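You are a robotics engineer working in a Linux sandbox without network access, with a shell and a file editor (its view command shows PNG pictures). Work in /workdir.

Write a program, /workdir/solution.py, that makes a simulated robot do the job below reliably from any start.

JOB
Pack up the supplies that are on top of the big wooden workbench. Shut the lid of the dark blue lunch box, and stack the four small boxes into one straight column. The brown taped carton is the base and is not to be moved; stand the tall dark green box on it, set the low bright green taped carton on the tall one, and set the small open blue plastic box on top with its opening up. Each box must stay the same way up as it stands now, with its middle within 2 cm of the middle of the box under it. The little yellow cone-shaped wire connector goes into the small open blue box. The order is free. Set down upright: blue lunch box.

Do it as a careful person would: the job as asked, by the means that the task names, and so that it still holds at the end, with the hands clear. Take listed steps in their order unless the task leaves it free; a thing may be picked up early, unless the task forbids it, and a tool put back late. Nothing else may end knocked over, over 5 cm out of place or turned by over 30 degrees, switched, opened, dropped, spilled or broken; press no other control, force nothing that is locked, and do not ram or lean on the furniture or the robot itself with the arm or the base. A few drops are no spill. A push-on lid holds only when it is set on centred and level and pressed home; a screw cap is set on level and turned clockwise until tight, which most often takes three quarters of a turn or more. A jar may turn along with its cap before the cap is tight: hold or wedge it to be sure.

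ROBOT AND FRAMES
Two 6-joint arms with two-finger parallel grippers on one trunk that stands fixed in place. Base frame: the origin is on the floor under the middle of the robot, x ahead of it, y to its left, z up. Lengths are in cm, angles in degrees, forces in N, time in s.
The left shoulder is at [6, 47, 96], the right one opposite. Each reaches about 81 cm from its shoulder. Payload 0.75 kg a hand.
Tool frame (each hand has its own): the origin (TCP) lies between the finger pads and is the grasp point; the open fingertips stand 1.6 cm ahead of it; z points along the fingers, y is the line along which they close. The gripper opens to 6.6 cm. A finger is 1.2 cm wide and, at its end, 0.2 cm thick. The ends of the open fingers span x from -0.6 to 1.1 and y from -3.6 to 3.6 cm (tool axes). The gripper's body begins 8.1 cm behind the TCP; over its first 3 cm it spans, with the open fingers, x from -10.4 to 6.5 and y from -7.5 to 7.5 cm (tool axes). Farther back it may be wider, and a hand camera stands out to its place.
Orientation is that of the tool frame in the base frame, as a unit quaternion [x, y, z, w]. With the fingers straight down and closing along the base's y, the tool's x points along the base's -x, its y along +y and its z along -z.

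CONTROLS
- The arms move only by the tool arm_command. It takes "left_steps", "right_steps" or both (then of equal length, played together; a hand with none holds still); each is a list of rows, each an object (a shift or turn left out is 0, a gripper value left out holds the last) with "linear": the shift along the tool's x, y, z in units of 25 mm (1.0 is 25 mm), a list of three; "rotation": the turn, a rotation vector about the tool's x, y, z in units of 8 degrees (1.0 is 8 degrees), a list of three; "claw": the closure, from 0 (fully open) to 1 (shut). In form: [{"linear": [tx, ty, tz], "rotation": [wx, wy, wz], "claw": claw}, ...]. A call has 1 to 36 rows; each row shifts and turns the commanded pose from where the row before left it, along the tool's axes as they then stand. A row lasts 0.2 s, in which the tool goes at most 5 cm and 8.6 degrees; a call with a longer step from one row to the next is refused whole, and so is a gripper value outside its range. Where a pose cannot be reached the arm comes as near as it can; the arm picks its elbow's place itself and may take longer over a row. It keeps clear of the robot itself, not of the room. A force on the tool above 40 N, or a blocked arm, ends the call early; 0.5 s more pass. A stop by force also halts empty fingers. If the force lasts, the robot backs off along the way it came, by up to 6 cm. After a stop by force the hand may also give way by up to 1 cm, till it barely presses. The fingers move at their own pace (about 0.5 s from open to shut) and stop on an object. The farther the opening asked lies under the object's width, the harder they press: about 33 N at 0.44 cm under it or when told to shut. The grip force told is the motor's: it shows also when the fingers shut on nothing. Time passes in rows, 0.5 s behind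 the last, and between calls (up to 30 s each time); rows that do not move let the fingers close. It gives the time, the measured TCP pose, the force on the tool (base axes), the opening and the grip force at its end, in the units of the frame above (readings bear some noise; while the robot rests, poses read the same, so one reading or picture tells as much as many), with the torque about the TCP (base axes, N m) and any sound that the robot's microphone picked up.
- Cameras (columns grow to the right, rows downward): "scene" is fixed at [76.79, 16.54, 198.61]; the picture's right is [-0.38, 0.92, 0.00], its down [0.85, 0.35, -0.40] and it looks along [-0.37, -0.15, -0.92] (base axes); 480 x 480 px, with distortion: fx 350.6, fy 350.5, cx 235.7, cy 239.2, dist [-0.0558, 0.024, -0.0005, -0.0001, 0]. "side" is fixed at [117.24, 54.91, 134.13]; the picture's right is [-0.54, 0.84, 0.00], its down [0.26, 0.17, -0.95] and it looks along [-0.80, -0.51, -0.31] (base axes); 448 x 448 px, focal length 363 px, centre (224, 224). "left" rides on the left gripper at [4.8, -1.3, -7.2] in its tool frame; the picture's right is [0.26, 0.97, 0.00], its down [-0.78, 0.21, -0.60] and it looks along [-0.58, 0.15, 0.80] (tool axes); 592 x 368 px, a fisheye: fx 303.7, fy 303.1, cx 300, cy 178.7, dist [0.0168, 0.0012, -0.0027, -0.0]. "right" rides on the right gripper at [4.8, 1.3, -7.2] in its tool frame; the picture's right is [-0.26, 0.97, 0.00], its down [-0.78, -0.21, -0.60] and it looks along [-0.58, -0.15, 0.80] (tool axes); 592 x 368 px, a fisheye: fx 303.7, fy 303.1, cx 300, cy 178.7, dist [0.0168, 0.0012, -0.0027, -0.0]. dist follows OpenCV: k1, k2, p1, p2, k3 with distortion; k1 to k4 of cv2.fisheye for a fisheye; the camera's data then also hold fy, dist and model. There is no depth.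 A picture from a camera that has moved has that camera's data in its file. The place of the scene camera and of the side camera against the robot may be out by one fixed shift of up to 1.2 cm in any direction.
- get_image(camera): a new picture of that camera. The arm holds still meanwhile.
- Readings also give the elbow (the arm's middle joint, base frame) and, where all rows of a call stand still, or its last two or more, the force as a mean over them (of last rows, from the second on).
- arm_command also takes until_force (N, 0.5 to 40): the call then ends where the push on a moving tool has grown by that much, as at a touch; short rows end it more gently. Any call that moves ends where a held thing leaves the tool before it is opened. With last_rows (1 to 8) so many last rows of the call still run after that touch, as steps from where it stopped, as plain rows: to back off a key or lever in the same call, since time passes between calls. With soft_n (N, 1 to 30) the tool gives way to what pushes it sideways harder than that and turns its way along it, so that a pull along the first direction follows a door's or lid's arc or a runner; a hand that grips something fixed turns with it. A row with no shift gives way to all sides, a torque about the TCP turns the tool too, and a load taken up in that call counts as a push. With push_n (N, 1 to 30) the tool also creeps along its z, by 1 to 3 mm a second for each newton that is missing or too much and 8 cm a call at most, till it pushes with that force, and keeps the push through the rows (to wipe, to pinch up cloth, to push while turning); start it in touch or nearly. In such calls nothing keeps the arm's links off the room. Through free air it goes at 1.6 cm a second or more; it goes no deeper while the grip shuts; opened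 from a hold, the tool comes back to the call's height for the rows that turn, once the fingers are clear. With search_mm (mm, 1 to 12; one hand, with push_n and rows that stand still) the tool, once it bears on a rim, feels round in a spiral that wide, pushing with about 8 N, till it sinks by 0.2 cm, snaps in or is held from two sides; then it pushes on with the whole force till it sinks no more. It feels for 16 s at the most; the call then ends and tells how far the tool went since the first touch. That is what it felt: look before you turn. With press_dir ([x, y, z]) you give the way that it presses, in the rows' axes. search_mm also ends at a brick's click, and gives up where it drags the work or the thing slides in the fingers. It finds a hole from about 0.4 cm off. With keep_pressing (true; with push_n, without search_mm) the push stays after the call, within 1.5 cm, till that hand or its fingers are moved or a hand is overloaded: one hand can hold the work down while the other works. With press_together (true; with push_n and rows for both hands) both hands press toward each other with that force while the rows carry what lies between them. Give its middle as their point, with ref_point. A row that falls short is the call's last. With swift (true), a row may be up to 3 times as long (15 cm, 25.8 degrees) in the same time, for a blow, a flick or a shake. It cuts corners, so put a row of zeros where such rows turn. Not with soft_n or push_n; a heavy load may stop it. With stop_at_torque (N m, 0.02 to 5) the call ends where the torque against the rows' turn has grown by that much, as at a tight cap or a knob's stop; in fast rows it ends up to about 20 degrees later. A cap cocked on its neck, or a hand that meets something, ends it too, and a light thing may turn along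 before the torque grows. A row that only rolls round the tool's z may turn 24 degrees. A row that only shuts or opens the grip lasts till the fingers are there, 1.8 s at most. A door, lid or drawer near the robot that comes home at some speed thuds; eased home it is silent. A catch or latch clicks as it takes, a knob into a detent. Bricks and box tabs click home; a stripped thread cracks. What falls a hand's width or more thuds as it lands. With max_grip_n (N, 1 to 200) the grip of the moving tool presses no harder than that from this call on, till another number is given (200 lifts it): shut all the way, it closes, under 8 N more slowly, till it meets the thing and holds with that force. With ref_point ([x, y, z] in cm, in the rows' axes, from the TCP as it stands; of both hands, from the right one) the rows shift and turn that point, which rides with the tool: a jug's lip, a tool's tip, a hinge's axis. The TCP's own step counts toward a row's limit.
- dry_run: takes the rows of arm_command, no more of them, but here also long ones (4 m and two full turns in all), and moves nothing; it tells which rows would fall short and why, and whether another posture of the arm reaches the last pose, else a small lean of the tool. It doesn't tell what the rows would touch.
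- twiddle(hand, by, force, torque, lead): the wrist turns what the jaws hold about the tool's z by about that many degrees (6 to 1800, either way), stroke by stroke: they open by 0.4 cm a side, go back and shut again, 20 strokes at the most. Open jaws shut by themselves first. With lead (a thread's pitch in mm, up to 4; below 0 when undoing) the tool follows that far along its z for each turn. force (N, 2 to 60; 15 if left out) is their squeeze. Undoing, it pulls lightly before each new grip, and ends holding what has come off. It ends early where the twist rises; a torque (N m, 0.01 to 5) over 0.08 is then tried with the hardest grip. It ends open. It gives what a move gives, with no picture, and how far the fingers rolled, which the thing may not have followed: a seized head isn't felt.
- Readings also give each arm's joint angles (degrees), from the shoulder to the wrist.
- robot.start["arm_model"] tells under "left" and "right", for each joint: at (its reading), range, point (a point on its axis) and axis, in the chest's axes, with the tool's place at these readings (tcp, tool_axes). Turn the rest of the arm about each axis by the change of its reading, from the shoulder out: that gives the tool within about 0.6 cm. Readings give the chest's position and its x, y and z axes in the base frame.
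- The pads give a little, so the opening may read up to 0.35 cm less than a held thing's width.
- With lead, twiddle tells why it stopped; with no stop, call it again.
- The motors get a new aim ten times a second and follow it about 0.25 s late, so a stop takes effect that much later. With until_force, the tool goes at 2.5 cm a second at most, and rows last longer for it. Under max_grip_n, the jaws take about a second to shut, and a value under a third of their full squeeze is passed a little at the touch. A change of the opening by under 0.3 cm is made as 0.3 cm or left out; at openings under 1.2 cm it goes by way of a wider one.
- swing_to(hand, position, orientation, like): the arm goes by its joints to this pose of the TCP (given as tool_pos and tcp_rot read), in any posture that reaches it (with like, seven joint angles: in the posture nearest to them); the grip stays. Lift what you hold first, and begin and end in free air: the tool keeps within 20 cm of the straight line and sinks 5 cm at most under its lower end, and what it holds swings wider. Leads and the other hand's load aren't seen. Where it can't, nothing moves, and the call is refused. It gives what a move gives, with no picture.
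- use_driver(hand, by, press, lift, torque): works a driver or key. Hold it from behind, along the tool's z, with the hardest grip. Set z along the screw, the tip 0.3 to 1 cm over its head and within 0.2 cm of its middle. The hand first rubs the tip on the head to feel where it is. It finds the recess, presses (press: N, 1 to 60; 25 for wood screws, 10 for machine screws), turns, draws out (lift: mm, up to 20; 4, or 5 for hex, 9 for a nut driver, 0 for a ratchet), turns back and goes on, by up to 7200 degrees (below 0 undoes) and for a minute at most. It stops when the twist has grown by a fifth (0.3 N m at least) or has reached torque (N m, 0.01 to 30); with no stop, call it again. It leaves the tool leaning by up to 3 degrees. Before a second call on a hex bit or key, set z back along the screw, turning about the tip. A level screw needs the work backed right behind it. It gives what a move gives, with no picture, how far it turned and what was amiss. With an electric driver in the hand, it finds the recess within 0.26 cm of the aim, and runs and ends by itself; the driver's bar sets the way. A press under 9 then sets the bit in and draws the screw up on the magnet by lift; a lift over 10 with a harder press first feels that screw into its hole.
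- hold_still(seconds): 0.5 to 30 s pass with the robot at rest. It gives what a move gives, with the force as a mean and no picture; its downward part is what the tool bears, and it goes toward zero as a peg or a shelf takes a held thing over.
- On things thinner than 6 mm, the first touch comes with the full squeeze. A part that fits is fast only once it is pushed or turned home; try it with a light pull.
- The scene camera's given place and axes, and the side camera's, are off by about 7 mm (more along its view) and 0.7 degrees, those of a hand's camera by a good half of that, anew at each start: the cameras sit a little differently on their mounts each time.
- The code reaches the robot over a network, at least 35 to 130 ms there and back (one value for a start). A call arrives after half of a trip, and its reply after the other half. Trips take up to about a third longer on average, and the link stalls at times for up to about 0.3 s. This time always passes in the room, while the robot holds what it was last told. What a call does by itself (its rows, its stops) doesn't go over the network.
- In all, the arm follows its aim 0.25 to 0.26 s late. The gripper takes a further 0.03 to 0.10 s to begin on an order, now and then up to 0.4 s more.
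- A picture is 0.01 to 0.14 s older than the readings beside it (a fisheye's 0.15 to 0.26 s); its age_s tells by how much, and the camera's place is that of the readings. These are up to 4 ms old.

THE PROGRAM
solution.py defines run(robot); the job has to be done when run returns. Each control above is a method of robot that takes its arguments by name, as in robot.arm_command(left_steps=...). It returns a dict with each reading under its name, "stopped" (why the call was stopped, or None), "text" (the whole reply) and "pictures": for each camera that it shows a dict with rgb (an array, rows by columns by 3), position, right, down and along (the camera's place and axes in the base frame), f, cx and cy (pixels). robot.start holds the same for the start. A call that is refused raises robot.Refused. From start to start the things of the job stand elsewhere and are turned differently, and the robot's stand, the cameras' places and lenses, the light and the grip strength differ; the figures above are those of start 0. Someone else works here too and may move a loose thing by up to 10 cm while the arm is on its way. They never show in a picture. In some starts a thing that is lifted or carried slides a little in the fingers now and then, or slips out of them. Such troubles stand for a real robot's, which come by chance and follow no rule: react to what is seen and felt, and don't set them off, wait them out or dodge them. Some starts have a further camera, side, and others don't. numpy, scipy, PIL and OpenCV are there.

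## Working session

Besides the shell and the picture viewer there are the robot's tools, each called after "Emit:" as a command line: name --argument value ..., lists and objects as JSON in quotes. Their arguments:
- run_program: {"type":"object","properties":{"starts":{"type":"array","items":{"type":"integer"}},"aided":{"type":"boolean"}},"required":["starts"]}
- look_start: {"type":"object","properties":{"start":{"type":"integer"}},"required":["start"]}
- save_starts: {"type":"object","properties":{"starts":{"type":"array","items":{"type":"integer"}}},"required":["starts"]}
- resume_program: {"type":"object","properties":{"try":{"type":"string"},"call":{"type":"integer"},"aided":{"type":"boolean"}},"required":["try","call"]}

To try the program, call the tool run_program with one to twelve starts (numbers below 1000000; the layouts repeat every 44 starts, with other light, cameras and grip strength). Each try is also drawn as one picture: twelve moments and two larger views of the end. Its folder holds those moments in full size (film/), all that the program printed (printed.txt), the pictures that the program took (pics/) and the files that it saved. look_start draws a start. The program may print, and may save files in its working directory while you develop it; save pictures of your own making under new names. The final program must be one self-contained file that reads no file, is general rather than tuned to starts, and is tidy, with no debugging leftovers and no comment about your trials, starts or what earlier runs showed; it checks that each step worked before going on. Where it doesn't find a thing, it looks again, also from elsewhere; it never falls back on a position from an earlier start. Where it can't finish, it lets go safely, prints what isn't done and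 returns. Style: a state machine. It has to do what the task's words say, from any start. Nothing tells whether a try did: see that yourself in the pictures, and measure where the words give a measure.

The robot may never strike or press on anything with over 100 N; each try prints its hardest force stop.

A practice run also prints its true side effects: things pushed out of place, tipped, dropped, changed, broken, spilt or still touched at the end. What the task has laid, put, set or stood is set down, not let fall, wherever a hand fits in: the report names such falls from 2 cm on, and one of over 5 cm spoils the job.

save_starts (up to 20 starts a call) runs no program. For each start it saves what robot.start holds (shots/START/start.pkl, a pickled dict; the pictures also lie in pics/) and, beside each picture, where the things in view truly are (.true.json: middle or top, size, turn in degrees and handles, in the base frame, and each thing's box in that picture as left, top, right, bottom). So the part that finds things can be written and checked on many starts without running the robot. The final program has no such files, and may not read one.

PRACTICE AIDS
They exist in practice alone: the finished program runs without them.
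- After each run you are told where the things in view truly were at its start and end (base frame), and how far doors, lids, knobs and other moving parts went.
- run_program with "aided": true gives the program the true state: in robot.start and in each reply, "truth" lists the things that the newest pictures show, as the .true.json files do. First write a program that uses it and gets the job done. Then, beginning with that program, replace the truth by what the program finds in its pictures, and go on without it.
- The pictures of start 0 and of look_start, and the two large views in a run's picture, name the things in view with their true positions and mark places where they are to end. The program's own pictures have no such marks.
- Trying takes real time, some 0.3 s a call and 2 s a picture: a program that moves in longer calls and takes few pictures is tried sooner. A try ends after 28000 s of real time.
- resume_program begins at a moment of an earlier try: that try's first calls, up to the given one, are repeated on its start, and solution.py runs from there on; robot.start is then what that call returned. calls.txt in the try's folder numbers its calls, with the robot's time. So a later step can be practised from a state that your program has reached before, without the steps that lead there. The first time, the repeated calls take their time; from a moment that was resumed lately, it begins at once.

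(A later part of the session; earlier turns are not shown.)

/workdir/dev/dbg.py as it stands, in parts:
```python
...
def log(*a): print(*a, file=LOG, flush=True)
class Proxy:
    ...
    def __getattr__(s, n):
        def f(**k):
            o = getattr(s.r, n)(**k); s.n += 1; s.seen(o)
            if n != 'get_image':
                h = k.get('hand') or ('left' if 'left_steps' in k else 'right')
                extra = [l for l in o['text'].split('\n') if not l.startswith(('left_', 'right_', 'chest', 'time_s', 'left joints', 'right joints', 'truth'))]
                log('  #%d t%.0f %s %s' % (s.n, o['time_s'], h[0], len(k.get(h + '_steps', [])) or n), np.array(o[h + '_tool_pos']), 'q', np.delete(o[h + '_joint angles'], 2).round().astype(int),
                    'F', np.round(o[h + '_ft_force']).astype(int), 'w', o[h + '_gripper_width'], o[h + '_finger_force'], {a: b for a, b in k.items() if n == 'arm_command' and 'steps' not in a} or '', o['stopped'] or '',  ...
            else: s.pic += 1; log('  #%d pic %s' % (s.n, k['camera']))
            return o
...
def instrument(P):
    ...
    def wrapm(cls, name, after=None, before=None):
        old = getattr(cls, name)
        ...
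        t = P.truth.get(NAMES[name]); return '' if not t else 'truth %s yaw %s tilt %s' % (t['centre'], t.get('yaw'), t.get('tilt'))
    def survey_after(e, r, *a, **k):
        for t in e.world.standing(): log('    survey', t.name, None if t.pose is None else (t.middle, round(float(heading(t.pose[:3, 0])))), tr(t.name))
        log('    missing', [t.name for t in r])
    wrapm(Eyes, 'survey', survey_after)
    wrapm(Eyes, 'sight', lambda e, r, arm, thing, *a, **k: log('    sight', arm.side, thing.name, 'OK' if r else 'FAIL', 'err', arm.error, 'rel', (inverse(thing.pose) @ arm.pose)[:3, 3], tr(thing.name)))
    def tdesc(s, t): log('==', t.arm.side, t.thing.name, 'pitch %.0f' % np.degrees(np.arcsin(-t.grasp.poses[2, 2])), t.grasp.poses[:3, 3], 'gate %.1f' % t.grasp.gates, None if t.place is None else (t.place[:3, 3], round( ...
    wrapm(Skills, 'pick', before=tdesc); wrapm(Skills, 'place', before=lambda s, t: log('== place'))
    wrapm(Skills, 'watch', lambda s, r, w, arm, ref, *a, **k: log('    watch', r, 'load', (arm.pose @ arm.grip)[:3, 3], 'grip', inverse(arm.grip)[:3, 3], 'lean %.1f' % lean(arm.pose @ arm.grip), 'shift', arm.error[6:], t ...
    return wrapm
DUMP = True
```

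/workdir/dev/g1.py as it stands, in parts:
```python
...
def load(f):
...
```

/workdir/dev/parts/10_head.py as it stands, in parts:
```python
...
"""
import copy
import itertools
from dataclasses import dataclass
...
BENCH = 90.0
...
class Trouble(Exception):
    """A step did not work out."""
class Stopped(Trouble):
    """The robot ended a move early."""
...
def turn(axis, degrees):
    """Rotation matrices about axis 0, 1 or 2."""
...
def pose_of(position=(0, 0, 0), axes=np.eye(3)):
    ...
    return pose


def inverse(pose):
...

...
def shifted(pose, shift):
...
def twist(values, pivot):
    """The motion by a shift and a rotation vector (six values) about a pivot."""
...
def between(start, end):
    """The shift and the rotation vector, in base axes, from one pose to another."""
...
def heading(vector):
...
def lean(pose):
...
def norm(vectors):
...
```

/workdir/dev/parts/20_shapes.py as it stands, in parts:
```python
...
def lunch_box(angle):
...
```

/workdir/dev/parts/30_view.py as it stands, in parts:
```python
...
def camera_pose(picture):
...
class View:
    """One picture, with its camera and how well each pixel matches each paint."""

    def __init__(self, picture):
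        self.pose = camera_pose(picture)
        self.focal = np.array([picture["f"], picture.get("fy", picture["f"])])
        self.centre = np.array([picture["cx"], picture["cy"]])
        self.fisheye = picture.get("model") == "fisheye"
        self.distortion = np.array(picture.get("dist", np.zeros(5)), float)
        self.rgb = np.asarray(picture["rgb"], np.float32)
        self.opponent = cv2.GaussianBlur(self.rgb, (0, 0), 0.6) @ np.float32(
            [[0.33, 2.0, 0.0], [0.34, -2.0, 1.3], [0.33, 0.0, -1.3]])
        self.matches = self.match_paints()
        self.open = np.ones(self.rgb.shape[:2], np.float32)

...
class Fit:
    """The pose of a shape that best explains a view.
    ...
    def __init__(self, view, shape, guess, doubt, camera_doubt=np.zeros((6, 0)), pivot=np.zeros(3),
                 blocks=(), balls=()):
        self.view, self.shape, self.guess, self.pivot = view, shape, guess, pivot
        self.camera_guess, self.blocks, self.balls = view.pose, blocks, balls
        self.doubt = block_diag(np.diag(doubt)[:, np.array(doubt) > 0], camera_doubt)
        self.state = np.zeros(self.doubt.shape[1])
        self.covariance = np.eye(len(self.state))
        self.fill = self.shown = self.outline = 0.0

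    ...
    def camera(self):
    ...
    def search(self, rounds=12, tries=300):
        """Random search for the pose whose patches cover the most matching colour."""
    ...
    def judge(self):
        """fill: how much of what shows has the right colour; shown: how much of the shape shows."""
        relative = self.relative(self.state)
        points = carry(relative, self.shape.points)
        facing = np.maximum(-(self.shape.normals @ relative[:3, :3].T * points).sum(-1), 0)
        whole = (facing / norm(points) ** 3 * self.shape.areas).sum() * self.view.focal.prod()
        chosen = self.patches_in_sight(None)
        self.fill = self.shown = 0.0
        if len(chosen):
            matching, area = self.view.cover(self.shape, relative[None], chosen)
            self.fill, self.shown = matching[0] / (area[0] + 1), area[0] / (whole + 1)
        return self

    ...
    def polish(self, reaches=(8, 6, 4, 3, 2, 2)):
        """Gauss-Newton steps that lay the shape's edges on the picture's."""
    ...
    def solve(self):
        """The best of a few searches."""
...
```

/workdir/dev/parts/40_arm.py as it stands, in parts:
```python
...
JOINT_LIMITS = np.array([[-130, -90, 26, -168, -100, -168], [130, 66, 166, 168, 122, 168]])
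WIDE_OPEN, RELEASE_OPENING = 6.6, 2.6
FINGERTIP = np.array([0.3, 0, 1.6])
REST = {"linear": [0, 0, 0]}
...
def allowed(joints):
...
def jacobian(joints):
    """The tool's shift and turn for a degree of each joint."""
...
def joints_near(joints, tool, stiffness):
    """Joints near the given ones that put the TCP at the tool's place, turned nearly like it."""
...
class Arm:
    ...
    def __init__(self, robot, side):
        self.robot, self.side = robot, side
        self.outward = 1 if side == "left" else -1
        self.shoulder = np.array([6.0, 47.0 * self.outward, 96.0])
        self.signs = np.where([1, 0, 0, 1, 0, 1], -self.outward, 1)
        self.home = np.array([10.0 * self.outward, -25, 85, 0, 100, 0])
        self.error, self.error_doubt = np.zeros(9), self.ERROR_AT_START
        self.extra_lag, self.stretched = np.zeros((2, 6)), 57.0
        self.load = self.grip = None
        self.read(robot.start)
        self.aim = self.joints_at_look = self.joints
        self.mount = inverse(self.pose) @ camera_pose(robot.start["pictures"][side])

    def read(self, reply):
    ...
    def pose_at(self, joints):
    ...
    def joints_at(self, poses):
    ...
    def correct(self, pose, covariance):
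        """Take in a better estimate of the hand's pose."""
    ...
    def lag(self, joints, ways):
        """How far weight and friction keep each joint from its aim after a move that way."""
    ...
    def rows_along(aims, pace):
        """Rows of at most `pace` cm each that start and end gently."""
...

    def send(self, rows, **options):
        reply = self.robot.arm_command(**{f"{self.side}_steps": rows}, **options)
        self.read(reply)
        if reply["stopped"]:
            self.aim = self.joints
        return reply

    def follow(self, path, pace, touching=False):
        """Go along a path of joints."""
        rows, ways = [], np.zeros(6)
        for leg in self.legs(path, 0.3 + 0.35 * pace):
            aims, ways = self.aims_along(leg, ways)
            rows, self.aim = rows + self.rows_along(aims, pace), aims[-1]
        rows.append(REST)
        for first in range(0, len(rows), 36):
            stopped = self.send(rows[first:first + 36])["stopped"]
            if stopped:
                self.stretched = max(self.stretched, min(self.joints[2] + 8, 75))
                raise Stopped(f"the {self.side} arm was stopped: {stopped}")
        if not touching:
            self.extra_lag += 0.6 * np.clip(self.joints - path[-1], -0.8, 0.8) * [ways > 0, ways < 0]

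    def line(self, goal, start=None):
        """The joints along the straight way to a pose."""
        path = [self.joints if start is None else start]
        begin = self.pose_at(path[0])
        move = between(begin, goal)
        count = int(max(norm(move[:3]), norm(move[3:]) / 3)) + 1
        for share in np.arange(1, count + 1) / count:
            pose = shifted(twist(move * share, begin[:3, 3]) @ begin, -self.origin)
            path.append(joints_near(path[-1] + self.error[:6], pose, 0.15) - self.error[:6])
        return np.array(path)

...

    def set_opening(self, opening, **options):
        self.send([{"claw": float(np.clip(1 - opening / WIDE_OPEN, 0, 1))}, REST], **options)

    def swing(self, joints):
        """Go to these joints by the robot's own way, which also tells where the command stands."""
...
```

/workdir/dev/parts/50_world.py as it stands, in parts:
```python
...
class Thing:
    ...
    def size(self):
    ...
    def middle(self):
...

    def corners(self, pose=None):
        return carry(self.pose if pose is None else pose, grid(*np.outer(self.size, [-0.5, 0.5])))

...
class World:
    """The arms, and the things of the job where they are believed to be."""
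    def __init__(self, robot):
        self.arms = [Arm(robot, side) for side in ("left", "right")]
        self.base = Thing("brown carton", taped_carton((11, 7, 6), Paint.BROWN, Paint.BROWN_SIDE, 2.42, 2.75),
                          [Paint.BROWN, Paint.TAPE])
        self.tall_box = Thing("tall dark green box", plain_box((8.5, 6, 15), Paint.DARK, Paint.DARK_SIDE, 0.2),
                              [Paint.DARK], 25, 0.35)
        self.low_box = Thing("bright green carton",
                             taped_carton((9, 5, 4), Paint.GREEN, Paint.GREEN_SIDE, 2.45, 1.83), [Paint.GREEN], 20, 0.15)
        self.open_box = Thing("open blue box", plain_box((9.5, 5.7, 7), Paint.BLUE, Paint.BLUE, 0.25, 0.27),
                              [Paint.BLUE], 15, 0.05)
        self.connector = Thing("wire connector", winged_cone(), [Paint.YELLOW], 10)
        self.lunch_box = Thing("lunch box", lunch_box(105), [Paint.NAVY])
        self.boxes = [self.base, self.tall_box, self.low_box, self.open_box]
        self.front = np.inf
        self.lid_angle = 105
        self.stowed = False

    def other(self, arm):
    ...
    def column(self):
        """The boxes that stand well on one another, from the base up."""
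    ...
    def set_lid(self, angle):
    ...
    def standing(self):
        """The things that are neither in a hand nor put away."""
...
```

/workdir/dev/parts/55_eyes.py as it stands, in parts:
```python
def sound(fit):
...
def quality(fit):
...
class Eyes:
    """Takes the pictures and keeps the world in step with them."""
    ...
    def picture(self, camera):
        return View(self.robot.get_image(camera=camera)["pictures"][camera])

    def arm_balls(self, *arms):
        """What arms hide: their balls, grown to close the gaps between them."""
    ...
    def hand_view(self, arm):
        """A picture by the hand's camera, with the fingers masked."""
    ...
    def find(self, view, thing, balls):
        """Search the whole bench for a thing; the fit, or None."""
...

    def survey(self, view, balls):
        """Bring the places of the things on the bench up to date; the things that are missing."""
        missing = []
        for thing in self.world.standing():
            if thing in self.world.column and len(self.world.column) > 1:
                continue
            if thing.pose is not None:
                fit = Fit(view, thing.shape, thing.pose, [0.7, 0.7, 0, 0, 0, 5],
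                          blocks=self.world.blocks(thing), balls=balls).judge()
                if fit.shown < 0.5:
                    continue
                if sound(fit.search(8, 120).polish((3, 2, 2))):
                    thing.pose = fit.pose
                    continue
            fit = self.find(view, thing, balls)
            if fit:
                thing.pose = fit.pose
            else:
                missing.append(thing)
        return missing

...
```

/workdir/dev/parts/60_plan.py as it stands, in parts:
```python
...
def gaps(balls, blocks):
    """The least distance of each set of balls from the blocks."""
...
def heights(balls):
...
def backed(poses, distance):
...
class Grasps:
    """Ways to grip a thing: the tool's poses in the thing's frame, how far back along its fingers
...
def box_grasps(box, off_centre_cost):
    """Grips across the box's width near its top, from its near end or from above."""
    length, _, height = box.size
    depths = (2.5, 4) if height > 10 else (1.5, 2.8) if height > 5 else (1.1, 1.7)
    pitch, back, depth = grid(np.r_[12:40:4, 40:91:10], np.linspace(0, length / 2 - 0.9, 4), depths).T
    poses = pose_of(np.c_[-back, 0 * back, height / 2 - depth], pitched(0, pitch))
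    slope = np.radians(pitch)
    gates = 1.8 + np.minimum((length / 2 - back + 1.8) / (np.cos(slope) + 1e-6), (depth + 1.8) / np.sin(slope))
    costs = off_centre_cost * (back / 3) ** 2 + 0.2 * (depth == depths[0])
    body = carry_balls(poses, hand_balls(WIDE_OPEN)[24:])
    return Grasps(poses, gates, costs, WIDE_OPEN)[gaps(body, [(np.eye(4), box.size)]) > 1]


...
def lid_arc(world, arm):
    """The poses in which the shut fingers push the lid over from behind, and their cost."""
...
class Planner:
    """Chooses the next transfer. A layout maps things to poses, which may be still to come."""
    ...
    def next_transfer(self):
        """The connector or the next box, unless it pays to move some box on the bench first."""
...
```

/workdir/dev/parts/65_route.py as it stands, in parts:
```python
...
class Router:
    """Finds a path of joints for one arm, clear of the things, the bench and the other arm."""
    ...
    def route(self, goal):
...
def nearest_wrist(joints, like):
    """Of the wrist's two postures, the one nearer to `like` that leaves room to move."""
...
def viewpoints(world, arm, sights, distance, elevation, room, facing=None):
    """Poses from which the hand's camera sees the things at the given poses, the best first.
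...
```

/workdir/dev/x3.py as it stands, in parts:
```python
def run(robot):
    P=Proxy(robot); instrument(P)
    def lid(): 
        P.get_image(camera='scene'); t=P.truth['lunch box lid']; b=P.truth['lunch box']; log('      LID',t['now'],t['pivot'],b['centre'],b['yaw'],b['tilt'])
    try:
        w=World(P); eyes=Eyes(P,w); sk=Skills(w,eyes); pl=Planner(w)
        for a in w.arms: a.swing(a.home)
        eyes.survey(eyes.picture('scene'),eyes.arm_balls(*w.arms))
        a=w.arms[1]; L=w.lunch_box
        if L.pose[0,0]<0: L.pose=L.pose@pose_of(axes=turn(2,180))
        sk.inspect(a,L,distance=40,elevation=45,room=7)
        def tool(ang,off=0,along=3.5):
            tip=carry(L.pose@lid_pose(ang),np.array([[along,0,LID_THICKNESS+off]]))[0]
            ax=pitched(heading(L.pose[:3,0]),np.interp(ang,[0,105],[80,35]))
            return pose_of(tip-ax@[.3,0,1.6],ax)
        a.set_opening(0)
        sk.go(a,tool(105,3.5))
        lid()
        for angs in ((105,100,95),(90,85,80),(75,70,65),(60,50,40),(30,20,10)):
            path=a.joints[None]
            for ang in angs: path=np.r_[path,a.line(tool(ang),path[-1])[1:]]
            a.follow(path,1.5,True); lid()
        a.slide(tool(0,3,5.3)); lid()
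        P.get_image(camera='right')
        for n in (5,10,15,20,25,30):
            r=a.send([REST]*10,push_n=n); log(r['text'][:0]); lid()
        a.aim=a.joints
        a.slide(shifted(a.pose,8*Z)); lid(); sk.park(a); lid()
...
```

```bash
cd /workdir/dev; python3 - <<'E'
p='parts/60_plan.py'; s=open(p).read()
s=s.replace('''    return Grasps(poses, gates, costs, WIDE_OPEN)[gaps(body, [(np.eye(4), box.size)]) > 1]''',
'''    clear = (gaps(body, [(np.eye(4), box.size)]) > 1) & (heights(body) + BENCH + height / 2 > 0.15)
    return Grasps(poses, gates, costs, WIDE_OPEN)[clear]''')
s=s.replace("np.linspace(0, length / 2 - 0.9, 4)","np.linspace(-1, 1, 7) * (length / 2 - 0.9)")
s=s.replace("+ 0.2 * (depth == depths[0])\n","+ 0.2 * (depth == depths[0]) + 0.5 * (back < 0)\n")
s=s.replace("    clear = (gaps(body","    clear = ((back >= 0) | (pitch >= 50)) & (gaps(body").replace("> 1) & (heights(body) + BENCH + height / 2 > 0.15)","> 1)\n    clear &= heights(body) + BENCH + height / 2 > 0.15")
open(p,'w').write(s)

p='parts/40_arm.py'; s=open(p).read()
a=s.index('    def send(self'); b=s.index('    def follow(self')
s=s[:a]+'''    def send(self, rows, **options):
        reply = self.robot.arm_command(**{f"{self.side}_steps": rows}, **options)
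        self.read(reply)
        self.clicks += "click" in reply["text"]
        if reply["stopped"]:
            self.aim = self.joints
        if self.load and not self.load.fills(self.opening):
            lost, self.load = self.load, None
            raise Trouble(f"the {lost.name} slipped out of the fingers")
        if reply["stopped"]:
            self.stretched = max(self.stretched, min(self.joints[2] + 8, 75))
            raise Stopped(f"the {self.side} arm was stopped: {reply['stopped']}")

'''+s[b:]
s=s.replace('''            stopped = self.send(rows[first:first + 36])["stopped"]
            if stopped:
                self.stretched = max(self.stretched, min(self.joints[2] + 8, 75))
                raise Stopped(f"the {self.side} arm was stopped: {stopped}")
''','''            self.send(rows[first:first + 36])
''')
a=s.index('    def line(self'); b=s.index('    def set_opening')
s=s[:a]+'''    def line(self, goals):
        """The joints along the straight ways from pose to pose."""
        path = [self.joints]
        for goal in np.reshape(goals, (-1, 4, 4)):
            begin = self.pose_at(path[-1])
            move = between(begin, goal)
            count = int(max(norm(move[:3]), norm(move[3:]) / 3)) + 1
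            for share in np.arange(1, count + 1) / count:
                pose = shifted(twist(move * share, begin[:3, 3]) @ begin, -self.origin)
                path.append(joints_near(path[-1] + self.error[:6], pose, 0.15) - self.error[:6])
        if not allowed(path[-1]):
            raise Trouble(f"the {self.side} arm cannot reach that far")
        return np.array(path)

    def slide(self, goal, pace=1.0, within=0.3):
        """Go straight to a pose, and make up for what the joints fall short of it."""
        for _ in range(3):
            with contextlib.suppress(Stopped):
                self.follow(self.line(goal), pace)
            if norm(between(self.pose, goal)[:3]) < within:
                return
        if norm(between(self.pose, goal)[:3]) > within + 0.7:
            raise Trouble(f"something holds up the {self.side} arm")

    def press(self, force):
        """Bear down with about this force, by aiming the soft joints beyond where they are."""
        give = COMPLIANCE * (np.degrees(-force / 100) * jacobian(self.joints)[2])
        aims = np.array([self.aim, self.joints + give - self.lag(self.joints, np.clip(give, -1, 1))])
        self.aim = aims[-1]
        self.send(self.rows_along(aims, 0.5) + [REST] * 2)

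'''+s[b:]
s=s.replace("WIDE_OPEN, RELEASE","COMPLIANCE = np.array([0.37, 0.37, 0.3, 0.7, 0.7, 0.7])  # degrees per N m\nWIDE_OPEN, RELEASE")
s=s.replace("        self.load = self.grip = None\n","        self.load = self.grip = None\n        self.clicks = 0\n")
open(p,'w').write(s)
p='parts/10_head.py'; s=open(p).read()
s=s.replace("import copy\n","import contextlib\nimport copy\n")
open(p,'w').write(s)
p='parts/50_world.py'; s=open(p).read()
s=s.replace('''    def corners(self''','''    def fills(self, opening):
        """Whether fingers that stop at this opening have the thing between them."""
        return self.size[1] - 0.9 < opening < max(self.size[1] + 0.45, 2.6)

    def corners(self''')
s=s.replace("        self.stowed = False\n","        self.latched = self.stowed = False\n")
open(p,'w').write(s)

p='parts/30_view.py'; s=open(p).read()
s=s.replace("self.fill = self.shown = self.outline = 0.0","self.area = self.fill = self.shown = self.outline = 0.0")
s=s.replace("        self.fill = self.shown = 0.0\n","        self.area = self.fill = self.shown = 0.0\n")
s=s.replace("            self.fill, self.shown = matching[0] / (area[0] + 1), area[0] / (whole + 1)","            self.area, self.fill, self.shown = area[0], matching[0] / (area[0] + 1), area[0] / (whole + 1)")
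open(p,'w').write(s)

p='parts/55_eyes.py'; s=open(p).read()
a=s.index('    def survey(self')
s=s[:a]+'''    def locate(self, view, thing, balls):
        """Look for a thing where it is believed to be, then elsewhere; whether it is accounted for."""
        if thing.pose is not None:
            fit = Fit(view, thing.shape, thing.pose, [0.7, 0.7, 0, 0, 0, 5],
                      blocks=self.world.blocks(thing), balls=balls).judge()
            if fit.shown < 0.5:
                return True
            if sound(fit.search(8, 120).polish((3, 2, 2))):
                if norm(fit.state) > 1.6:
                    thing.pose = fit.pose
                return True
        fit = self.find(view, thing, balls)
        if fit:
            thing.pose = fit.pose
        return fit is not None

    def read_lid(self, view, balls):
        """Tell from the lunch box's outline how far its lid stands open."""
        box, scores = self.world.lunch_box, {}
        for angle in (0, 80, 105):
            fit = Fit(view, lunch_box(angle), box.pose, [1, 1, 0, 0, 0, 5], blocks=self.world.blocks(box), balls=balls)
            fit.search(8, 120).polish((3, 2, 2))
            scores[angle] = quality(fit) * fit.fill ** 2 * fit.area
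        self.world.set_lid(max(scores, key=scores.get))

    def survey(self, view, things):
        """Bring the places of these things up to date; those that are missing."""
        world, balls = self.world, self.arm_balls(*self.world.arms)
        if world.lunch_box in things and world.lunch_box.pose is not None and not world.latched:
            self.read_lid(view, balls)
        things = sorted(things, key=lambda thing: 0 if thing.pose is None else -thing.middle[2])
        missing = [thing for thing in things
                   if thing not in world.column[:-1] and not self.locate(view, thing, balls)]
        corners = [thing.corners() for thing in things if thing not in missing]
        world.front = min([world.front] + [points[:, 0].min() - 0.5 for points in corners])
        return missing

    def sight(self, arm, thing, view=None, doubt=(0.1, 0.1, 0, 0, 0, 1)):
        """Fit a thing in the hand camera's picture and learn from it where the hand truly is."""
        view = view or self.hand_view(arm)
        other, camera_doubt = self.world.other(arm), arm.camera_doubt()
        blocks = self.world.blocks(thing) + [(hand.pose @ hand.grip, hand.load.size)
                                             for hand in self.world.arms if hand.load]
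        fit = Fit(view, thing.shape, thing.pose, doubt, camera_doubt, arm.pose[:3, 3], blocks,
                  self.arm_balls(other)).solve()
        if not sound(fit) or norm(fit.state) > 5.5:
            return False
        thing.pose, view.pose = fit.pose, fit.camera
        arm.correct(fit.camera @ inverse(arm.mount), camera_doubt @ fit.covariance[-6:, -6:] @ camera_doubt.T)
        return True

    def measure(self, view, box, guess, doubt):
        """A box's pose by a hand's camera whose place is known, or None."""
        fit = Fit(view, box.shape, guess, doubt, blocks=self.world.blocks(box),
                  balls=self.arm_balls(*[arm for arm in self.world.arms if arm.side != view.camera])).solve()
        return fit.pose if sound(fit) else None


'''
s=s.replace('''        return View(self.robot.get_image(camera=camera)["pictures"][camera])''','''        return View(self.robot.get_image(camera=camera)["pictures"][camera], camera)''')
open(p,'w').write(s)
p='parts/30_view.py'; s=open(p).read()
s=s.replace("    def __init__(self, picture):\n        self.pose = camera_pose(picture)","    def __init__(self, picture, camera=None):\n        self.camera, self.pose = camera, camera_pose(picture)")
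open(p,'w').write(s)
E
cat > parts/70_skills.py <<'E'
# ------------------------------------------------------------------------------------ skills

class Skills:
    """The single acts that the job is made of. Each checks itself and raises Trouble if it fails."""

    def __init__(self, world, eyes):
        self.world, self.eyes = world, eyes

    def travel(self, arm, goals, room=3.5):
        """Go to the first of these postures that a clear path leads to."""
        for _ in range(3):
            routers = [Router(self.world, arm, room * share) for share in (1, 0.5)]
            paths = (router.route(goal) for router in routers for goal in goals if allowed(goal))
            path = next((path for path in paths if path is not None), None)
            if path is None:
                break
            with contextlib.suppress(Stopped):
                return arm.follow(path, 3.0 if arm.load else 4.0)
        raise Trouble(f"no clear way for the {arm.side} arm")

    def go(self, arm, poses, room=3.5):
        joints = arm.joints_at(np.reshape(poses, (-1, 4, 4)))
        self.travel(arm, [*nearest_wrist(joints, arm.joints), *joints[:1]], room)

    def park(self, arm):
        if np.abs(arm.joints - arm.home).max() > 3:
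            self.travel(arm, [arm.home])

    def look_at(self, arm, thing, poses, room):
        """Sight a thing from the best of these viewpoints, and from elsewhere if that fails."""
        for _ in range(2):
            self.go(arm, poses[:4], room + 0.5)
            if self.eyes.sight(arm, thing):
                return
            poses = poses[norm(poses[:, :3, 3] - arm.pose[:3, 3]) > 6]
        raise Trouble(f"the {thing.name} is not where it was")

    def inspect(self, arm, thing, distance=24, elevation=35, room=3.0, facing=None):
        self.look_at(arm, thing, viewpoints(self.world, arm, [(thing, thing.pose)], distance, elevation, room,
                                            facing), room)

    def shut_lid(self):
        """Push the lid over, then press on it harder and harder until its catch clicks."""
        world, box = self.world, self.world.lunch_box
        arm = min(world.arms, key=lambda arm: lid_arc(world, arm)[1])
        poses, cost = lid_arc(world, arm)
        if np.isinf(cost):
            raise Trouble("no arm can reach the lid")
        above, before, clicks = shifted(poses[-1], 3 * Z), box.middle, arm.clicks
        arm.set_opening(0, max_grip_n=10)
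        self.go(arm, poses[0] if world.lid_angle else above)
        if self.eyes.survey(self.eyes.picture("scene"), [box]) or norm(box.middle - before) > 1.5:
            raise Trouble("the lunch box is not where it was")
        arm.follow(arm.line(poses[1:] if world.lid_angle else poses[-1]), 1.2, touching=True)
        world.set_lid(0)
        with contextlib.suppress(Stopped):
            for force in (3, 6, 9, 12, 15, 19, 23, 27):
                if arm.clicks == clicks:
                    arm.press(force)
        arm.slide(above, within=1.5)
        world.latched = arm.clicks > clicks
        if not world.latched:
            raise Trouble("the lid's catch did not click")

    def enter(self, arm, thing, grasp, tolerance):
        """Line the fingers up with a thing by the hand's camera, then go in along them."""
        self.go(arm, backed(thing.pose @ grasp.poses, grasp.gates + 1.2))
        for attempt in range(7):
            if not self.eyes.sight(arm, thing):
                raise Trouble(f"the {thing.name} does not show in front of the fingers")
            gate = backed(thing.pose @ grasp.poses, grasp.gates)
            off = np.abs(inverse(gate) @ arm.pose)[:2, 3]
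            if attempt and (off < np.array(tolerance) + 0.02 * attempt).all():
                return arm.slide(thing.pose @ grasp.poses)
            arm.slide(gate, within=min(tolerance))
        raise Trouble(f"the fingers do not line up with the {thing.name}")

    def pick(self, transfer):
        arm, thing, grasp = transfer.arm, transfer.thing, transfer.grasp
        thing.pose = transfer.start
        arm.set_opening(WIDE_OPEN)
        self.inspect(arm, thing, facing=heading((thing.pose @ grasp.poses)[:3, 2]))
        arm.set_opening(grasp.opening)
        self.enter(arm, thing, grasp, (0.35, 0.2 if thing is self.world.connector else 0.1))
        arm.set_opening(0, max_grip_n=thing.squeeze)
        if not thing.fills(arm.opening):
            self.let_go(arm, grasp)
            raise Trouble(f"the fingers missed the {thing.name}")
        place = (inverse(thing.pose) @ arm.pose)[:3, 3]
        if thing is not self.world.connector:
            place[1] = 0
        arm.load, arm.grip = thing, inverse(pose_of(place, grasp.poses[:3, :3]))
        arm.slide(shifted(arm.pose, 2.5 * Z), pace=0.8, within=1)

    def let_go(self, arm, grasp):
        if arm.load:
            arm.load.pose = arm.pose @ arm.grip
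        arm.load = None
        arm.set_opening(grasp.opening)
        arm.slide(backed(arm.pose, grasp.gates + 1), within=1.5)

    def stow(self, arm):
        """Take the connector in the hand down into the open box."""
        world, planner = self.world, Planner(self.world)
        drop, cost = planner.drop(arm, planner.layout)
        if np.isinf(cost):
            raise Trouble("the open box is out of reach")
        self.inspect(arm, world.open_box, elevation=50)
        self.enter(arm, world.open_box, drop, (0.2, 0.3))
        world.stowed = True
        self.let_go(arm, drop)

    def watch(self, watcher, arm):
        """Measure with the other hand's camera where the load is, and correct what is believed."""
        view, hand = self.eyes.hand_view(watcher), arm.pose
        for doubt in ([0.9, 0.9, 0.9, 4, 4, 4], [1.5, 1.5, 1.5, 12, 12, 12]):
            pose = self.eyes.measure(view, arm.load, hand @ arm.grip, doubt)
            if pose is not None:
                arm.error[6:] += (pose @ inverse(arm.grip))[:3, 3] - hand[:3, 3]
                arm.grip = inverse(arm.pose) @ pose
                return
        raise Trouble(f"the {arm.load.name} does not show in the hand")

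    def place(self, transfer):
        """Set a box down while the other hand's camera watches it."""
        world, arm, box, place = self.world, transfer.arm, transfer.thing, transfer.place
        watcher, reference = world.other(arm), transfer.support or world.column[-1]
        inward = (arm.shoulder - place[:3, 3]) * [1, 1, 0]
        self.go(arm, shifted(place, 4 * Z + 4 * inward / norm(inward)) @ inverse(arm.grip))
        watcher.set_opening(WIDE_OPEN)
        sights = [(box, place), (reference, reference.pose), (box, arm.pose @ arm.grip)]
        self.look_at(watcher, reference, viewpoints(world, watcher, sights, 30, 20, 4), 3)
        for _ in range(5):
            self.watch(watcher, arm)
            off = (arm.pose @ arm.grip)[:3, 3] - place[:3, 3]
            if norm(off[:2]) < 0.35 and off[2] < 2.2 and lean(arm.pose @ arm.grip) < 2.5:
                break
            arm.slide(shifted(place, 1.5 * Z) @ inverse(arm.grip), pace=0.8, within=0.2)
        else:
            raise Trouble(f"the {box.name} does not come over its place")
        for depth in (0.4, 0.6, 0.9):
            arm.follow(arm.line(shifted(place, -depth * Z) @ inverse(arm.grip)), 0.6, touching=True)
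            self.watch(watcher, arm)
            if (arm.pose @ arm.grip)[2, 3] < place[2, 3] + 0.3:
                break
        self.let_go(arm, transfer.grasp)
        guess = pose_of(np.r_[box.middle[:2], place[2, 3]], turn(2, heading(box.pose[:3, 0])))
        box.pose = guess
        pose = self.eyes.measure(self.eyes.hand_view(watcher), box, guess, [0.6, 0.6, 0.1, 0, 0, 4])
        if pose is None:
            raise Trouble(f"the {box.name} does not stand where it was set")
        box.pose = shifted(pose, (place[2, 3] - pose[2, 3]) * Z)


E
cat > parts/80_job.py <<'E'
# --------------------------------------------------------------------------------------- job

class State(Enum):
    START = auto()
    SURVEY = auto()
    ALIGN = auto()
    PLAN = auto()
    LID = auto()
    PICK = auto()
    STOW = auto()
    PLACE = auto()
    CHECK = auto()
    RECOVER = auto()
    DONE = auto()


class Job:
    """The state machine: each state has a method of its name that returns the next state."""

    def __init__(self, robot):
        self.world = World(robot)
        self.eyes = Eyes(robot, self.world)
        self.skills = Skills(self.world, self.eyes)
        self.transfer = None
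        self.aligned = False
        self.troubles = 0

    def run(self):
        state = State.START
        while state is not State.DONE and self.troubles < 3:
            try:
                state = getattr(self, state.name.lower())()
            except Trouble as trouble:
                print(f"{state.name}: {trouble}")
                self.troubles += 1
                state = State.RECOVER

    def start(self):
        for arm in self.world.arms:
            arm.swing(arm.home)
        return State.SURVEY

    def survey(self):
        for arm in sorted(self.world.arms, key=lambda arm: -arm.pose[0, 3]):
            self.skills.park(arm)
        missing = self.eyes.survey(self.eyes.picture("scene"), self.world.standing())
        if missing:
            raise Trouble(f"the {missing[0].name} is not to be found")
        return State.PLAN if self.aligned else State.ALIGN

    def align(self):
        """A first look by each hand from well away ties its camera to the scene camera."""
        for arm in self.world.arms:
            box = min(self.world.boxes[1:], key=lambda box: norm(box.middle - arm.shoulder))
            arm.set_opening(WIDE_OPEN)
            self.skills.inspect(arm, box, distance=36, elevation=45, room=7)
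            self.skills.park(arm)
        self.aligned = True
        return State.PLAN

    def plan(self):
        if not self.world.latched:
            return State.LID
        if self.world.column == self.world.boxes:
            return State.CHECK
        self.transfer = Planner(self.world).next_transfer()
        return State.PICK

    def lid(self):
        self.skills.shut_lid()
        return State.SURVEY

    def pick(self):
        self.skills.pick(self.transfer)
        return State.STOW if self.transfer.thing is self.world.connector else State.PLACE

    def stow(self):
        self.skills.stow(self.transfer.arm)
        return State.SURVEY

    def place(self):
        self.skills.place(self.transfer)
        return State.SURVEY

    def check(self):
        return State.DONE

    def recover(self):
        return State.DONE if any(arm.load for arm in self.world.arms) else State.SURVEY


def run(robot):
    Job(robot).run()
E
python3 - <<'E'
p='/workdir/dev/dbg.py'; s=open(p).read()
s=s.replace("for t in e.world.standing(): log('    survey'","for t in a[1]: log('    survey'")
s=s.replace("wrapm(Skills, 'watch', lambda s, r, w, arm, ref, *a, **k: log('    watch', r, 'load'","wrapm(Skills, 'watch', lambda s, r, w, arm, *a, **k: log('    watch', 'load'")
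s=s.replace("    return wrapm\n","""    for st in State:
        if hasattr(Job, st.name.lower()): wrapm(Job, st.name.lower(), before=lambda j, n=st.name: log('=====', n, 'cpu %.0f' % time.process_time()))
    oldinit = Trouble.__init__
    def ti(s, *a): oldinit(s, *a); log('!!!!', *a)
    Trouble.__init__ = ti
    return wrapm
""")
s=s.replace("extra = [l for l in o['text'].split('\\n') if not l.startswith(('left_',","extra = [l for l in o['text'].split('\\n') if not l.startswith(('stops so far', 'stopped in', 'left_',")
open(p,'w').write(s)
open('/workdir/dev/dbg_run.py','w').write('''def run(robot):
    P = Proxy(robot); instrument(P)
    try: Job(P).run()
    except Exception: log(traceback.format_exc()); print(traceback.format_exc()[-700:])
''')
E
./mk.sh
```

```text
1784 ../solution.py
```

Emit:
run_program --starts '[25]' --aided true

```text
start 25: the program ran to its end; ended at 646 s after 190 calls; force stops 1, the hardest at 40 N; side effects: none; picture: runs/013_start25/film.png
truly, at the start (base frame, cm): lunch box lid middle [42.8, -29.0, 101.0], turned to 105.0 degrees (shut 0.0, open 105.0); screw box middle [62.7, -7.3, 97.5], turned 0.0 degrees; box of cabinet screws middle [53.5, 6.6, 93.0], turned -120.0 degrees; box of brads middle [53.0, 21.3, 92.0], turned 0.0 degrees; wall box middle [49.0, 54.0, 93.5], turned 0.0 degrees; wire connector middle [61.9, 23.8, 91.2], turned 158.0 degrees; lunch box middle [54.0, -29.0, 92.1], turned 90.0 degrees
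truly, at the end (base frame, cm): lunch box lid middle [55.0, -29.0, 96.7], turned to -0.0 degrees (shut 0.0, open 105.0); screw box middle [53.7, 6.0, 103.5], turned 60.0 degrees; box of cabinet screws middle [53.5, 6.6, 93.0], turned -120.0 degrees; box of brads middle [53.7, 6.0, 113.0], turned -53.0 degrees; wall box middle [53.6, 6.6, 118.5], turned -47.0 degrees; wire connector middle [52.8, 6.5, 116.0], turned 78.0 degrees; lunch box middle [54.7, -29.0, 92.2], turned 90.0 degrees
truly, parts that move: lunch box lid turns from 0 (shut) to 105 (open) degrees: 105 at the start, -0 to 105 on the way, -0 at the end; hanging cleat first screw slides from 0 (shut) to 18 (open) mm: 0 at the start, 0 to 0 on the way, 0 at the end; hanging cleat second screw slides from 0 (shut) to 18 (open) mm: 0 at the start, 0 to 0 on the way, 0 at the end
```

```bash
cd /workdir/runs/013_start25; cat printed.txt; grep -v "survey\|pic \|follow miss\|missing \[\]" log.txt | sed -n '14,175p' | cut -c1-190 | grep -v "^  #.* w [0-9.]* [0-9.]*   $"
```

```text
    sight right tall dark green box OK err [ 0.04 -0.15 -0.09  2.8   0.69 -1.64 -0.07 -2.5   0.22] rel [-21.26 -14.67  26.01] truth [62.7, -7.3, 97.5] yaw 0.0 tilt 0
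===== PLAN cpu 4
===== LID cpu 4
  #12 t31 r 2 [ 30.83 -51.36 121.81] q [-10 -26  86   0 100   0] F [7 0 7] w 0.0 0.0 {'max_grip_n': 10}  
  #20 t56 r 6 [ 56.45 -28.81  99.35] q [ 23  24  71 -10  67  26] F [-4 -2  0] w 0.0 0.1  stopped in row 4 (right hand): the force on the tool passed its limit at 40 N (the readings are from 
!!!! the right arm was stopped: stopped in row 4 (right hand): the force on the tool passed its limit at 40 N (the readings are from after the stop); the commanded pose is now the measured o
===== SURVEY cpu 5
===== PLAN cpu 6
===== PICK cpu 6
== left wire connector pitch 40 [-0.48  0.13  0.71] gate 5.0 None None
    fit [2.6 6.6 2.8] #27 f1.00 s1.00 o0.99 x1.6 pose [0. 0. 0.] yaw0.0 lean0.0 cam [-0.24 -0.39 -0.21 -0.09  0.07  0.19]
    fit [2.4 1.5 2.4] #27 f0.99 s1.00 o0.86 x0.9 pose [61.85 22.87 91.2 ] yaw-65.6 lean0.0 cam [ 0.06  0.27 -0.53  0.92 -0.17 -0.02]
    sight left wire connector OK err [-0.19  0.14 -0.29  0.36  0.21  3.1   0.17 -0.78  0.52] rel [-11.41   1.75  11.04] truth [61.9, 23.8, 91.2] yaw 158.0 tilt 0
    fit [2.4 1.5 2.4] #30 f1.00 s1.00 o0.90 x0.8 pose [61.85 22.87 91.2 ] yaw-65.6 lean0.0 cam [ 0.03  0.16 -0.31  0.39 -0.14  0.03]
    sight left wire connector OK err [-0.17  0.26 -0.24  0.69 -0.04  3.26  0.14 -0.73  0.44] rel [-5.07  1.53  4.67] truth [61.9, 23.8, 91.2] yaw 158.0 tilt 0
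    fit [2.4 1.5 2.4] #33 f1.00 s1.00 o0.90 x0.7 pose [61.84 22.88 91.2 ] yaw-65.5 lean0.0 cam [ 0.05 -0.09  0.13 -0.04  0.22 -0.05]
    sight left wire connector OK err [-0.21  0.2  -0.26  0.72  0.16  3.03  0.27 -0.78  0.5 ] rel [-4.11  1.19  4.12] truth [61.9, 23.8, 91.2] yaw 158.0 tilt 0
  #35 t88 l 2 [61.63 24.21 91.57] q [  8  44  65  54  65 -90] F [-13   2   2] w 2.01 7.7 {'max_grip_n': 10}  
  #36 t91 l 10 [61.45 24.28 92.84] q [  8  42  64  53  66 -89] F [4 0 0] w 1.33 8.5  stopped in row 7 (left hand): the held thing left the tool; the commanded pose is now the measured one 
!!!! the left arm was stopped: stopped in row 7 (left hand): the held thing left the tool; the commanded pose is now the measured one
===== STOW cpu 7
    fit [9.5 5.7 7. ] #41 f1.00 s0.71 o0.97 x1.5 pose [49.33 53.51 93.5 ] yaw0.3 lean0.0 cam [ 0.02  0.14 -0.34 -1.57 -0.12  0.23]
    sight left open blue box OK err [-0.26  0.35 -0.27 -0.75  0.22  2.79  0.17 -0.16  0.23] rel [-8.26 -0.21 13.37] truth [49.0, 54.0, 93.5] yaw 0.0 tilt 0
    fit [9.5 5.7 7. ] #43 f0.98 s0.70 o1.00 x0.8 pose [49.32 53.5  93.5 ] yaw0.1 lean0.0 cam [ 0.13  0.16  0.03 -0.09  0.44  0.1 ]
    sight left open blue box OK err [-0.21  0.38 -0.29 -0.78  0.67  2.74  0.44 -0.01  0.26] rel [-0.1   0.09  8.43] truth [49.0, 54.0, 93.5] yaw 0.0 tilt 0
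    fit [9.5 5.7 7. ] #45 f0.99 s0.67 o0.93 x0.3 pose [49.31 53.5  93.5 ] yaw0.3 lean0.0 cam [ 0.01 -0.   -0.02 -0.04  0.01 -0.16]
    sight left open blue box OK err [-0.21  0.39 -0.28 -0.82  0.67  2.9   0.45  0.01  0.25] rel [-0.07 -0.29  6.94] truth [49.0, 54.0, 93.5] yaw 0.0 tilt 0
===== SURVEY cpu 8
===== PLAN cpu 9
===== PICK cpu 9
== right tall dark green box pitch 12 [-0.   0.   3.5] gate 8.0 (array([ 53.21,   5.5 , 103.5 ]), 60) brown carton
    fit [2.6  6.56 2.8 ] #54 f1.00 s1.00 o1.00 x1.5 pose [0. 0. 0.] yaw0.0 lean0.0 cam [ 0.44 -0.03  0.06 -0.02  0.17  0.15]
    fit [ 8.5  6.  15. ] #54 f0.93 s1.00 o0.76 x1.0 pose [62.41 -8.48 97.5 ] yaw0.7 lean0.0 cam [ 0.27  0.36 -0.26 -0.07 -0.46  0.71]
    sight right tall dark green box OK err [ 0.11 -0.01 -0.01  2.64 -0.01 -2.08  0.1  -2.36  0.03] rel [-12.48  -1.81   8.29] truth [62.7, -7.3, 97.5] yaw 0.0 tilt 0
    fit [ 8.5  6.  15. ] #58 f1.00 s0.57 o1.00 x0.8 pose [62.41 -8.48 97.5 ] yaw1.1 lean0.0 cam [ 0.13 -0.01  0.01 -0.02 -0.43 -0.64]
    sight right tall dark green box OK err [ 0.03 -0.03 -0.19  2.48  0.65 -2.07  0.12 -2.13 -0.22] rel [-8.87  0.55  5.99] truth [62.7, -7.3, 97.5] yaw 0.0 tilt 0
    fit [ 8.5  6.  15. ] #62 f1.00 s0.60 o0.98 x0.3 pose [62.41 -8.48 97.5 ] yaw1.3 lean0.0 cam [ 0.01 -0.01  0.    0.1   0.04 -0.23]
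    sight right tall dark green box OK err [-0.02 -0.04 -0.21  2.61  0.78 -2.04  0.09 -2.05 -0.23] rel [-7.76  0.07  5.26] truth [62.7, -7.3, 97.5] yaw 0.0 tilt 0
  #69 t202 r 2 [ 62.43  -6.15 101.55] q [ 47  45  60 -90  44 101] F [2 1 4] w 5.85 22.2 {'max_grip_n': 25}  
===== PLACE cpu 12
== place
    fit [11.  7.  6.] #77 f0.70 s1.00 o0.92 x1.6 pose [53.23  5.5  93.  ] yaw59.9 lean0.0 cam [-0.37 -0.41 -0.03 -0.57 -0.84 -0.85]
    sight left brown carton OK err [-0.56  0.43 -0.26 -0.96 -0.42  3.46  0.08  0.04  0.04] rel [ 1.72 19.77 15.58] truth [53.5, 6.6, 93.0] yaw -120.0 tilt 0
    fit [ 8.5  6.  15. ] #78 f0.99 s0.80 o0.96 x1.2 pose [ 51.12   2.35 106.98] yaw56.4 lean3.4 cam [0. 0. 0. 0. 0. 0.]
    watch load [ 51.12   2.35 106.98] grip [ 0.05 -0.    3.45] lean 3.4 shift [ 0.11 -1.9  -0.55] truth [51.4, 3.4, 106.8] yaw 58.0 tilt 4
    fit [ 8.5  6.  15. ] #85 f0.98 s0.78 o0.89 x0.6 pose [ 53.42   5.47 105.18] yaw59.8 lean2.9 cam [0. 0. 0. 0. 0. 0.]
    watch load [ 53.42   5.47 105.18] grip [ 0.05 -0.    3.45] lean 2.9 shift [ 0.25 -2.05 -0.44] truth [53.5, 6.5, 104.4] yaw 62.0 tilt 5
    fit [ 8.5  6.  15. ] #88 f0.98 s0.79 o0.92 x0.1 pose [ 53.2    5.54 105.19] yaw60.8 lean0.5 cam [0. 0. 0. 0. 0. 0.]
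    watch load [ 53.2    5.54 105.19] grip [ 0.05 -0.    3.45] lean 0.5 shift [ 0.26 -2.08 -0.42] truth [53.3, 6.5, 104.4] yaw 62.0 tilt 3
    fit [ 8.5  6.  15. ] #90 f0.95 s0.78 o0.94 x1.1 pose [ 53.16   5.51 104.02] yaw61.0 lean2.9 cam [0. 0. 0. 0. 0. 0.]
    watch load [ 53.16   5.51 104.02] grip [ 0.05 -0.    3.45] lean 2.9 shift [ 0.49 -2.27 -0.61] truth [53.2, 6.5, 103.5] yaw 62.0 tilt 1
    fit [ 8.5  6.  15. ] #92 f0.94 s0.80 o0.58 x0.9 pose [ 53.46   5.37 104.46] yaw60.1 lean3.6 cam [0. 0. 0. 0. 0. 0.]
    watch load [ 53.46   5.37 104.46] grip [ 0.05 -0.    3.45] lean 3.6 shift [ 0.45 -2.19 -0.33] truth [53.5, 6.4, 103.7] yaw 61.0 tilt 3
    fit [ 8.5  6.  15. ] #94 f0.96 s0.77 o0.92 x0.4 pose [ 53.69   5.06 104.3 ] yaw59.7 lean1.9 cam [0. 0. 0. 0. 0. 0.]
    watch load [ 53.69   5.06 104.3 ] grip [ 0.05 -0.    3.45] lean 1.9 shift [ 0.31 -2.09 -0.26] truth [53.7, 6.0, 103.5] yaw 60.0 tilt 0
    fit [ 8.5  6.  15. ] #102 f0.98 s1.00 o0.73 x1.0 pose [ 53.79   4.94 103.6 ] yaw59.7 lean0.0 cam [0. 0. 0. 0. 0. 0.]
===== SURVEY cpu 17
===== PLAN cpu 18
===== PICK cpu 18
== left bright green carton pitch 32 [-0.   0.   0.9] gate 7.3 (array([ 53.79,   4.94, 113.  ]), -53) tall dark green box
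    fit [9. 5. 4.] #109 f0.89 s0.97 o0.94 x0.6 pose [52.94 20.42 92.  ] yaw-0.6 lean0.0 cam [-0.05  0.07  0.13  0.1  -0.31  0.28]
    sight left bright green carton OK err [-0.56  0.39 -0.47 -0.56 -0.13  3.17 -0.06  0.03 -0.03] rel [-11.12   1.95  11.33] truth [53.0, 21.3, 92.0] yaw 0.0 tilt 0
    fit [9. 5. 4.] #112 f0.91 s0.82 o0.95 x0.6 pose [52.93 20.43 92.  ] yaw-0.7 lean0.0 cam [ 0.06  0.02 -0.01  0.6   0.14 -0.19]
    sight left bright green carton OK err [-0.47  0.44 -0.33 -0.56 -0.14  3.71 -0.   -0.07  0.09] rel [-6.77  0.13  5.66] truth [53.0, 21.3, 92.0] yaw 0.0 tilt 0
    fit [9. 5. 4.] #116 f0.91 s0.90 o0.94 x0.4 pose [52.94 20.43 92.  ] yaw-0.9 lean0.0 cam [-0.03 -0.    0.02  0.18 -0.08  0.01]
    sight left bright green carton OK err [-0.47  0.44 -0.33 -0.5  -0.02  3.82 -0.04 -0.1   0.09] rel [-6.27 -0.09  4.8 ] truth [53.0, 21.3, 92.0] yaw 0.0 tilt 0
  #119 t387 l 2 [53.27 21.14 93.2 ] q [ 41  20 107 -89  34 116] F [-1 -1  6] w 4.93 16.2 {'max_grip_n': 20}  
===== PLACE cpu 19
== place
    fit [ 8.5  6.  15. ] #126 f0.64 s1.00 o0.84 x1.1 pose [ 53.8    4.93 103.5 ] yaw60.5 lean0.0 cam [ 0.1   0.22  0.35  0.52 -0.4  -0.55]
    sight right tall dark green box OK err [-0.31 -0.01 -0.29  2.43  0.19 -1.73  0.05 -1.82 -0.08] rel [-18.72   7.05  11.89] truth [53.7, 6.0, 103.5] yaw 60.0 tilt 0
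    fit [9. 5. 4.] #127 f0.85 s0.55 o0.90 x0.6 pose [ 50.98   7.27 117.04] yaw-51.6 lean0.8 cam [0. 0. 0. 0. 0. 0.]
    watch load [ 50.98   7.27 117.04] grip [0.13 0.   1.02] lean 0.8 shift [ 0.1  -0.58  0.25] truth [51.1, 8.5, 116.9] yaw -52.0 tilt 0
    fit [9. 5. 4.] #131 f0.81 s0.54 o0.53 x0.2 pose [ 53.82   4.81 114.69] yaw-52.3 lean0.3 cam [0. 0. 0. 0. 0. 0.]
```

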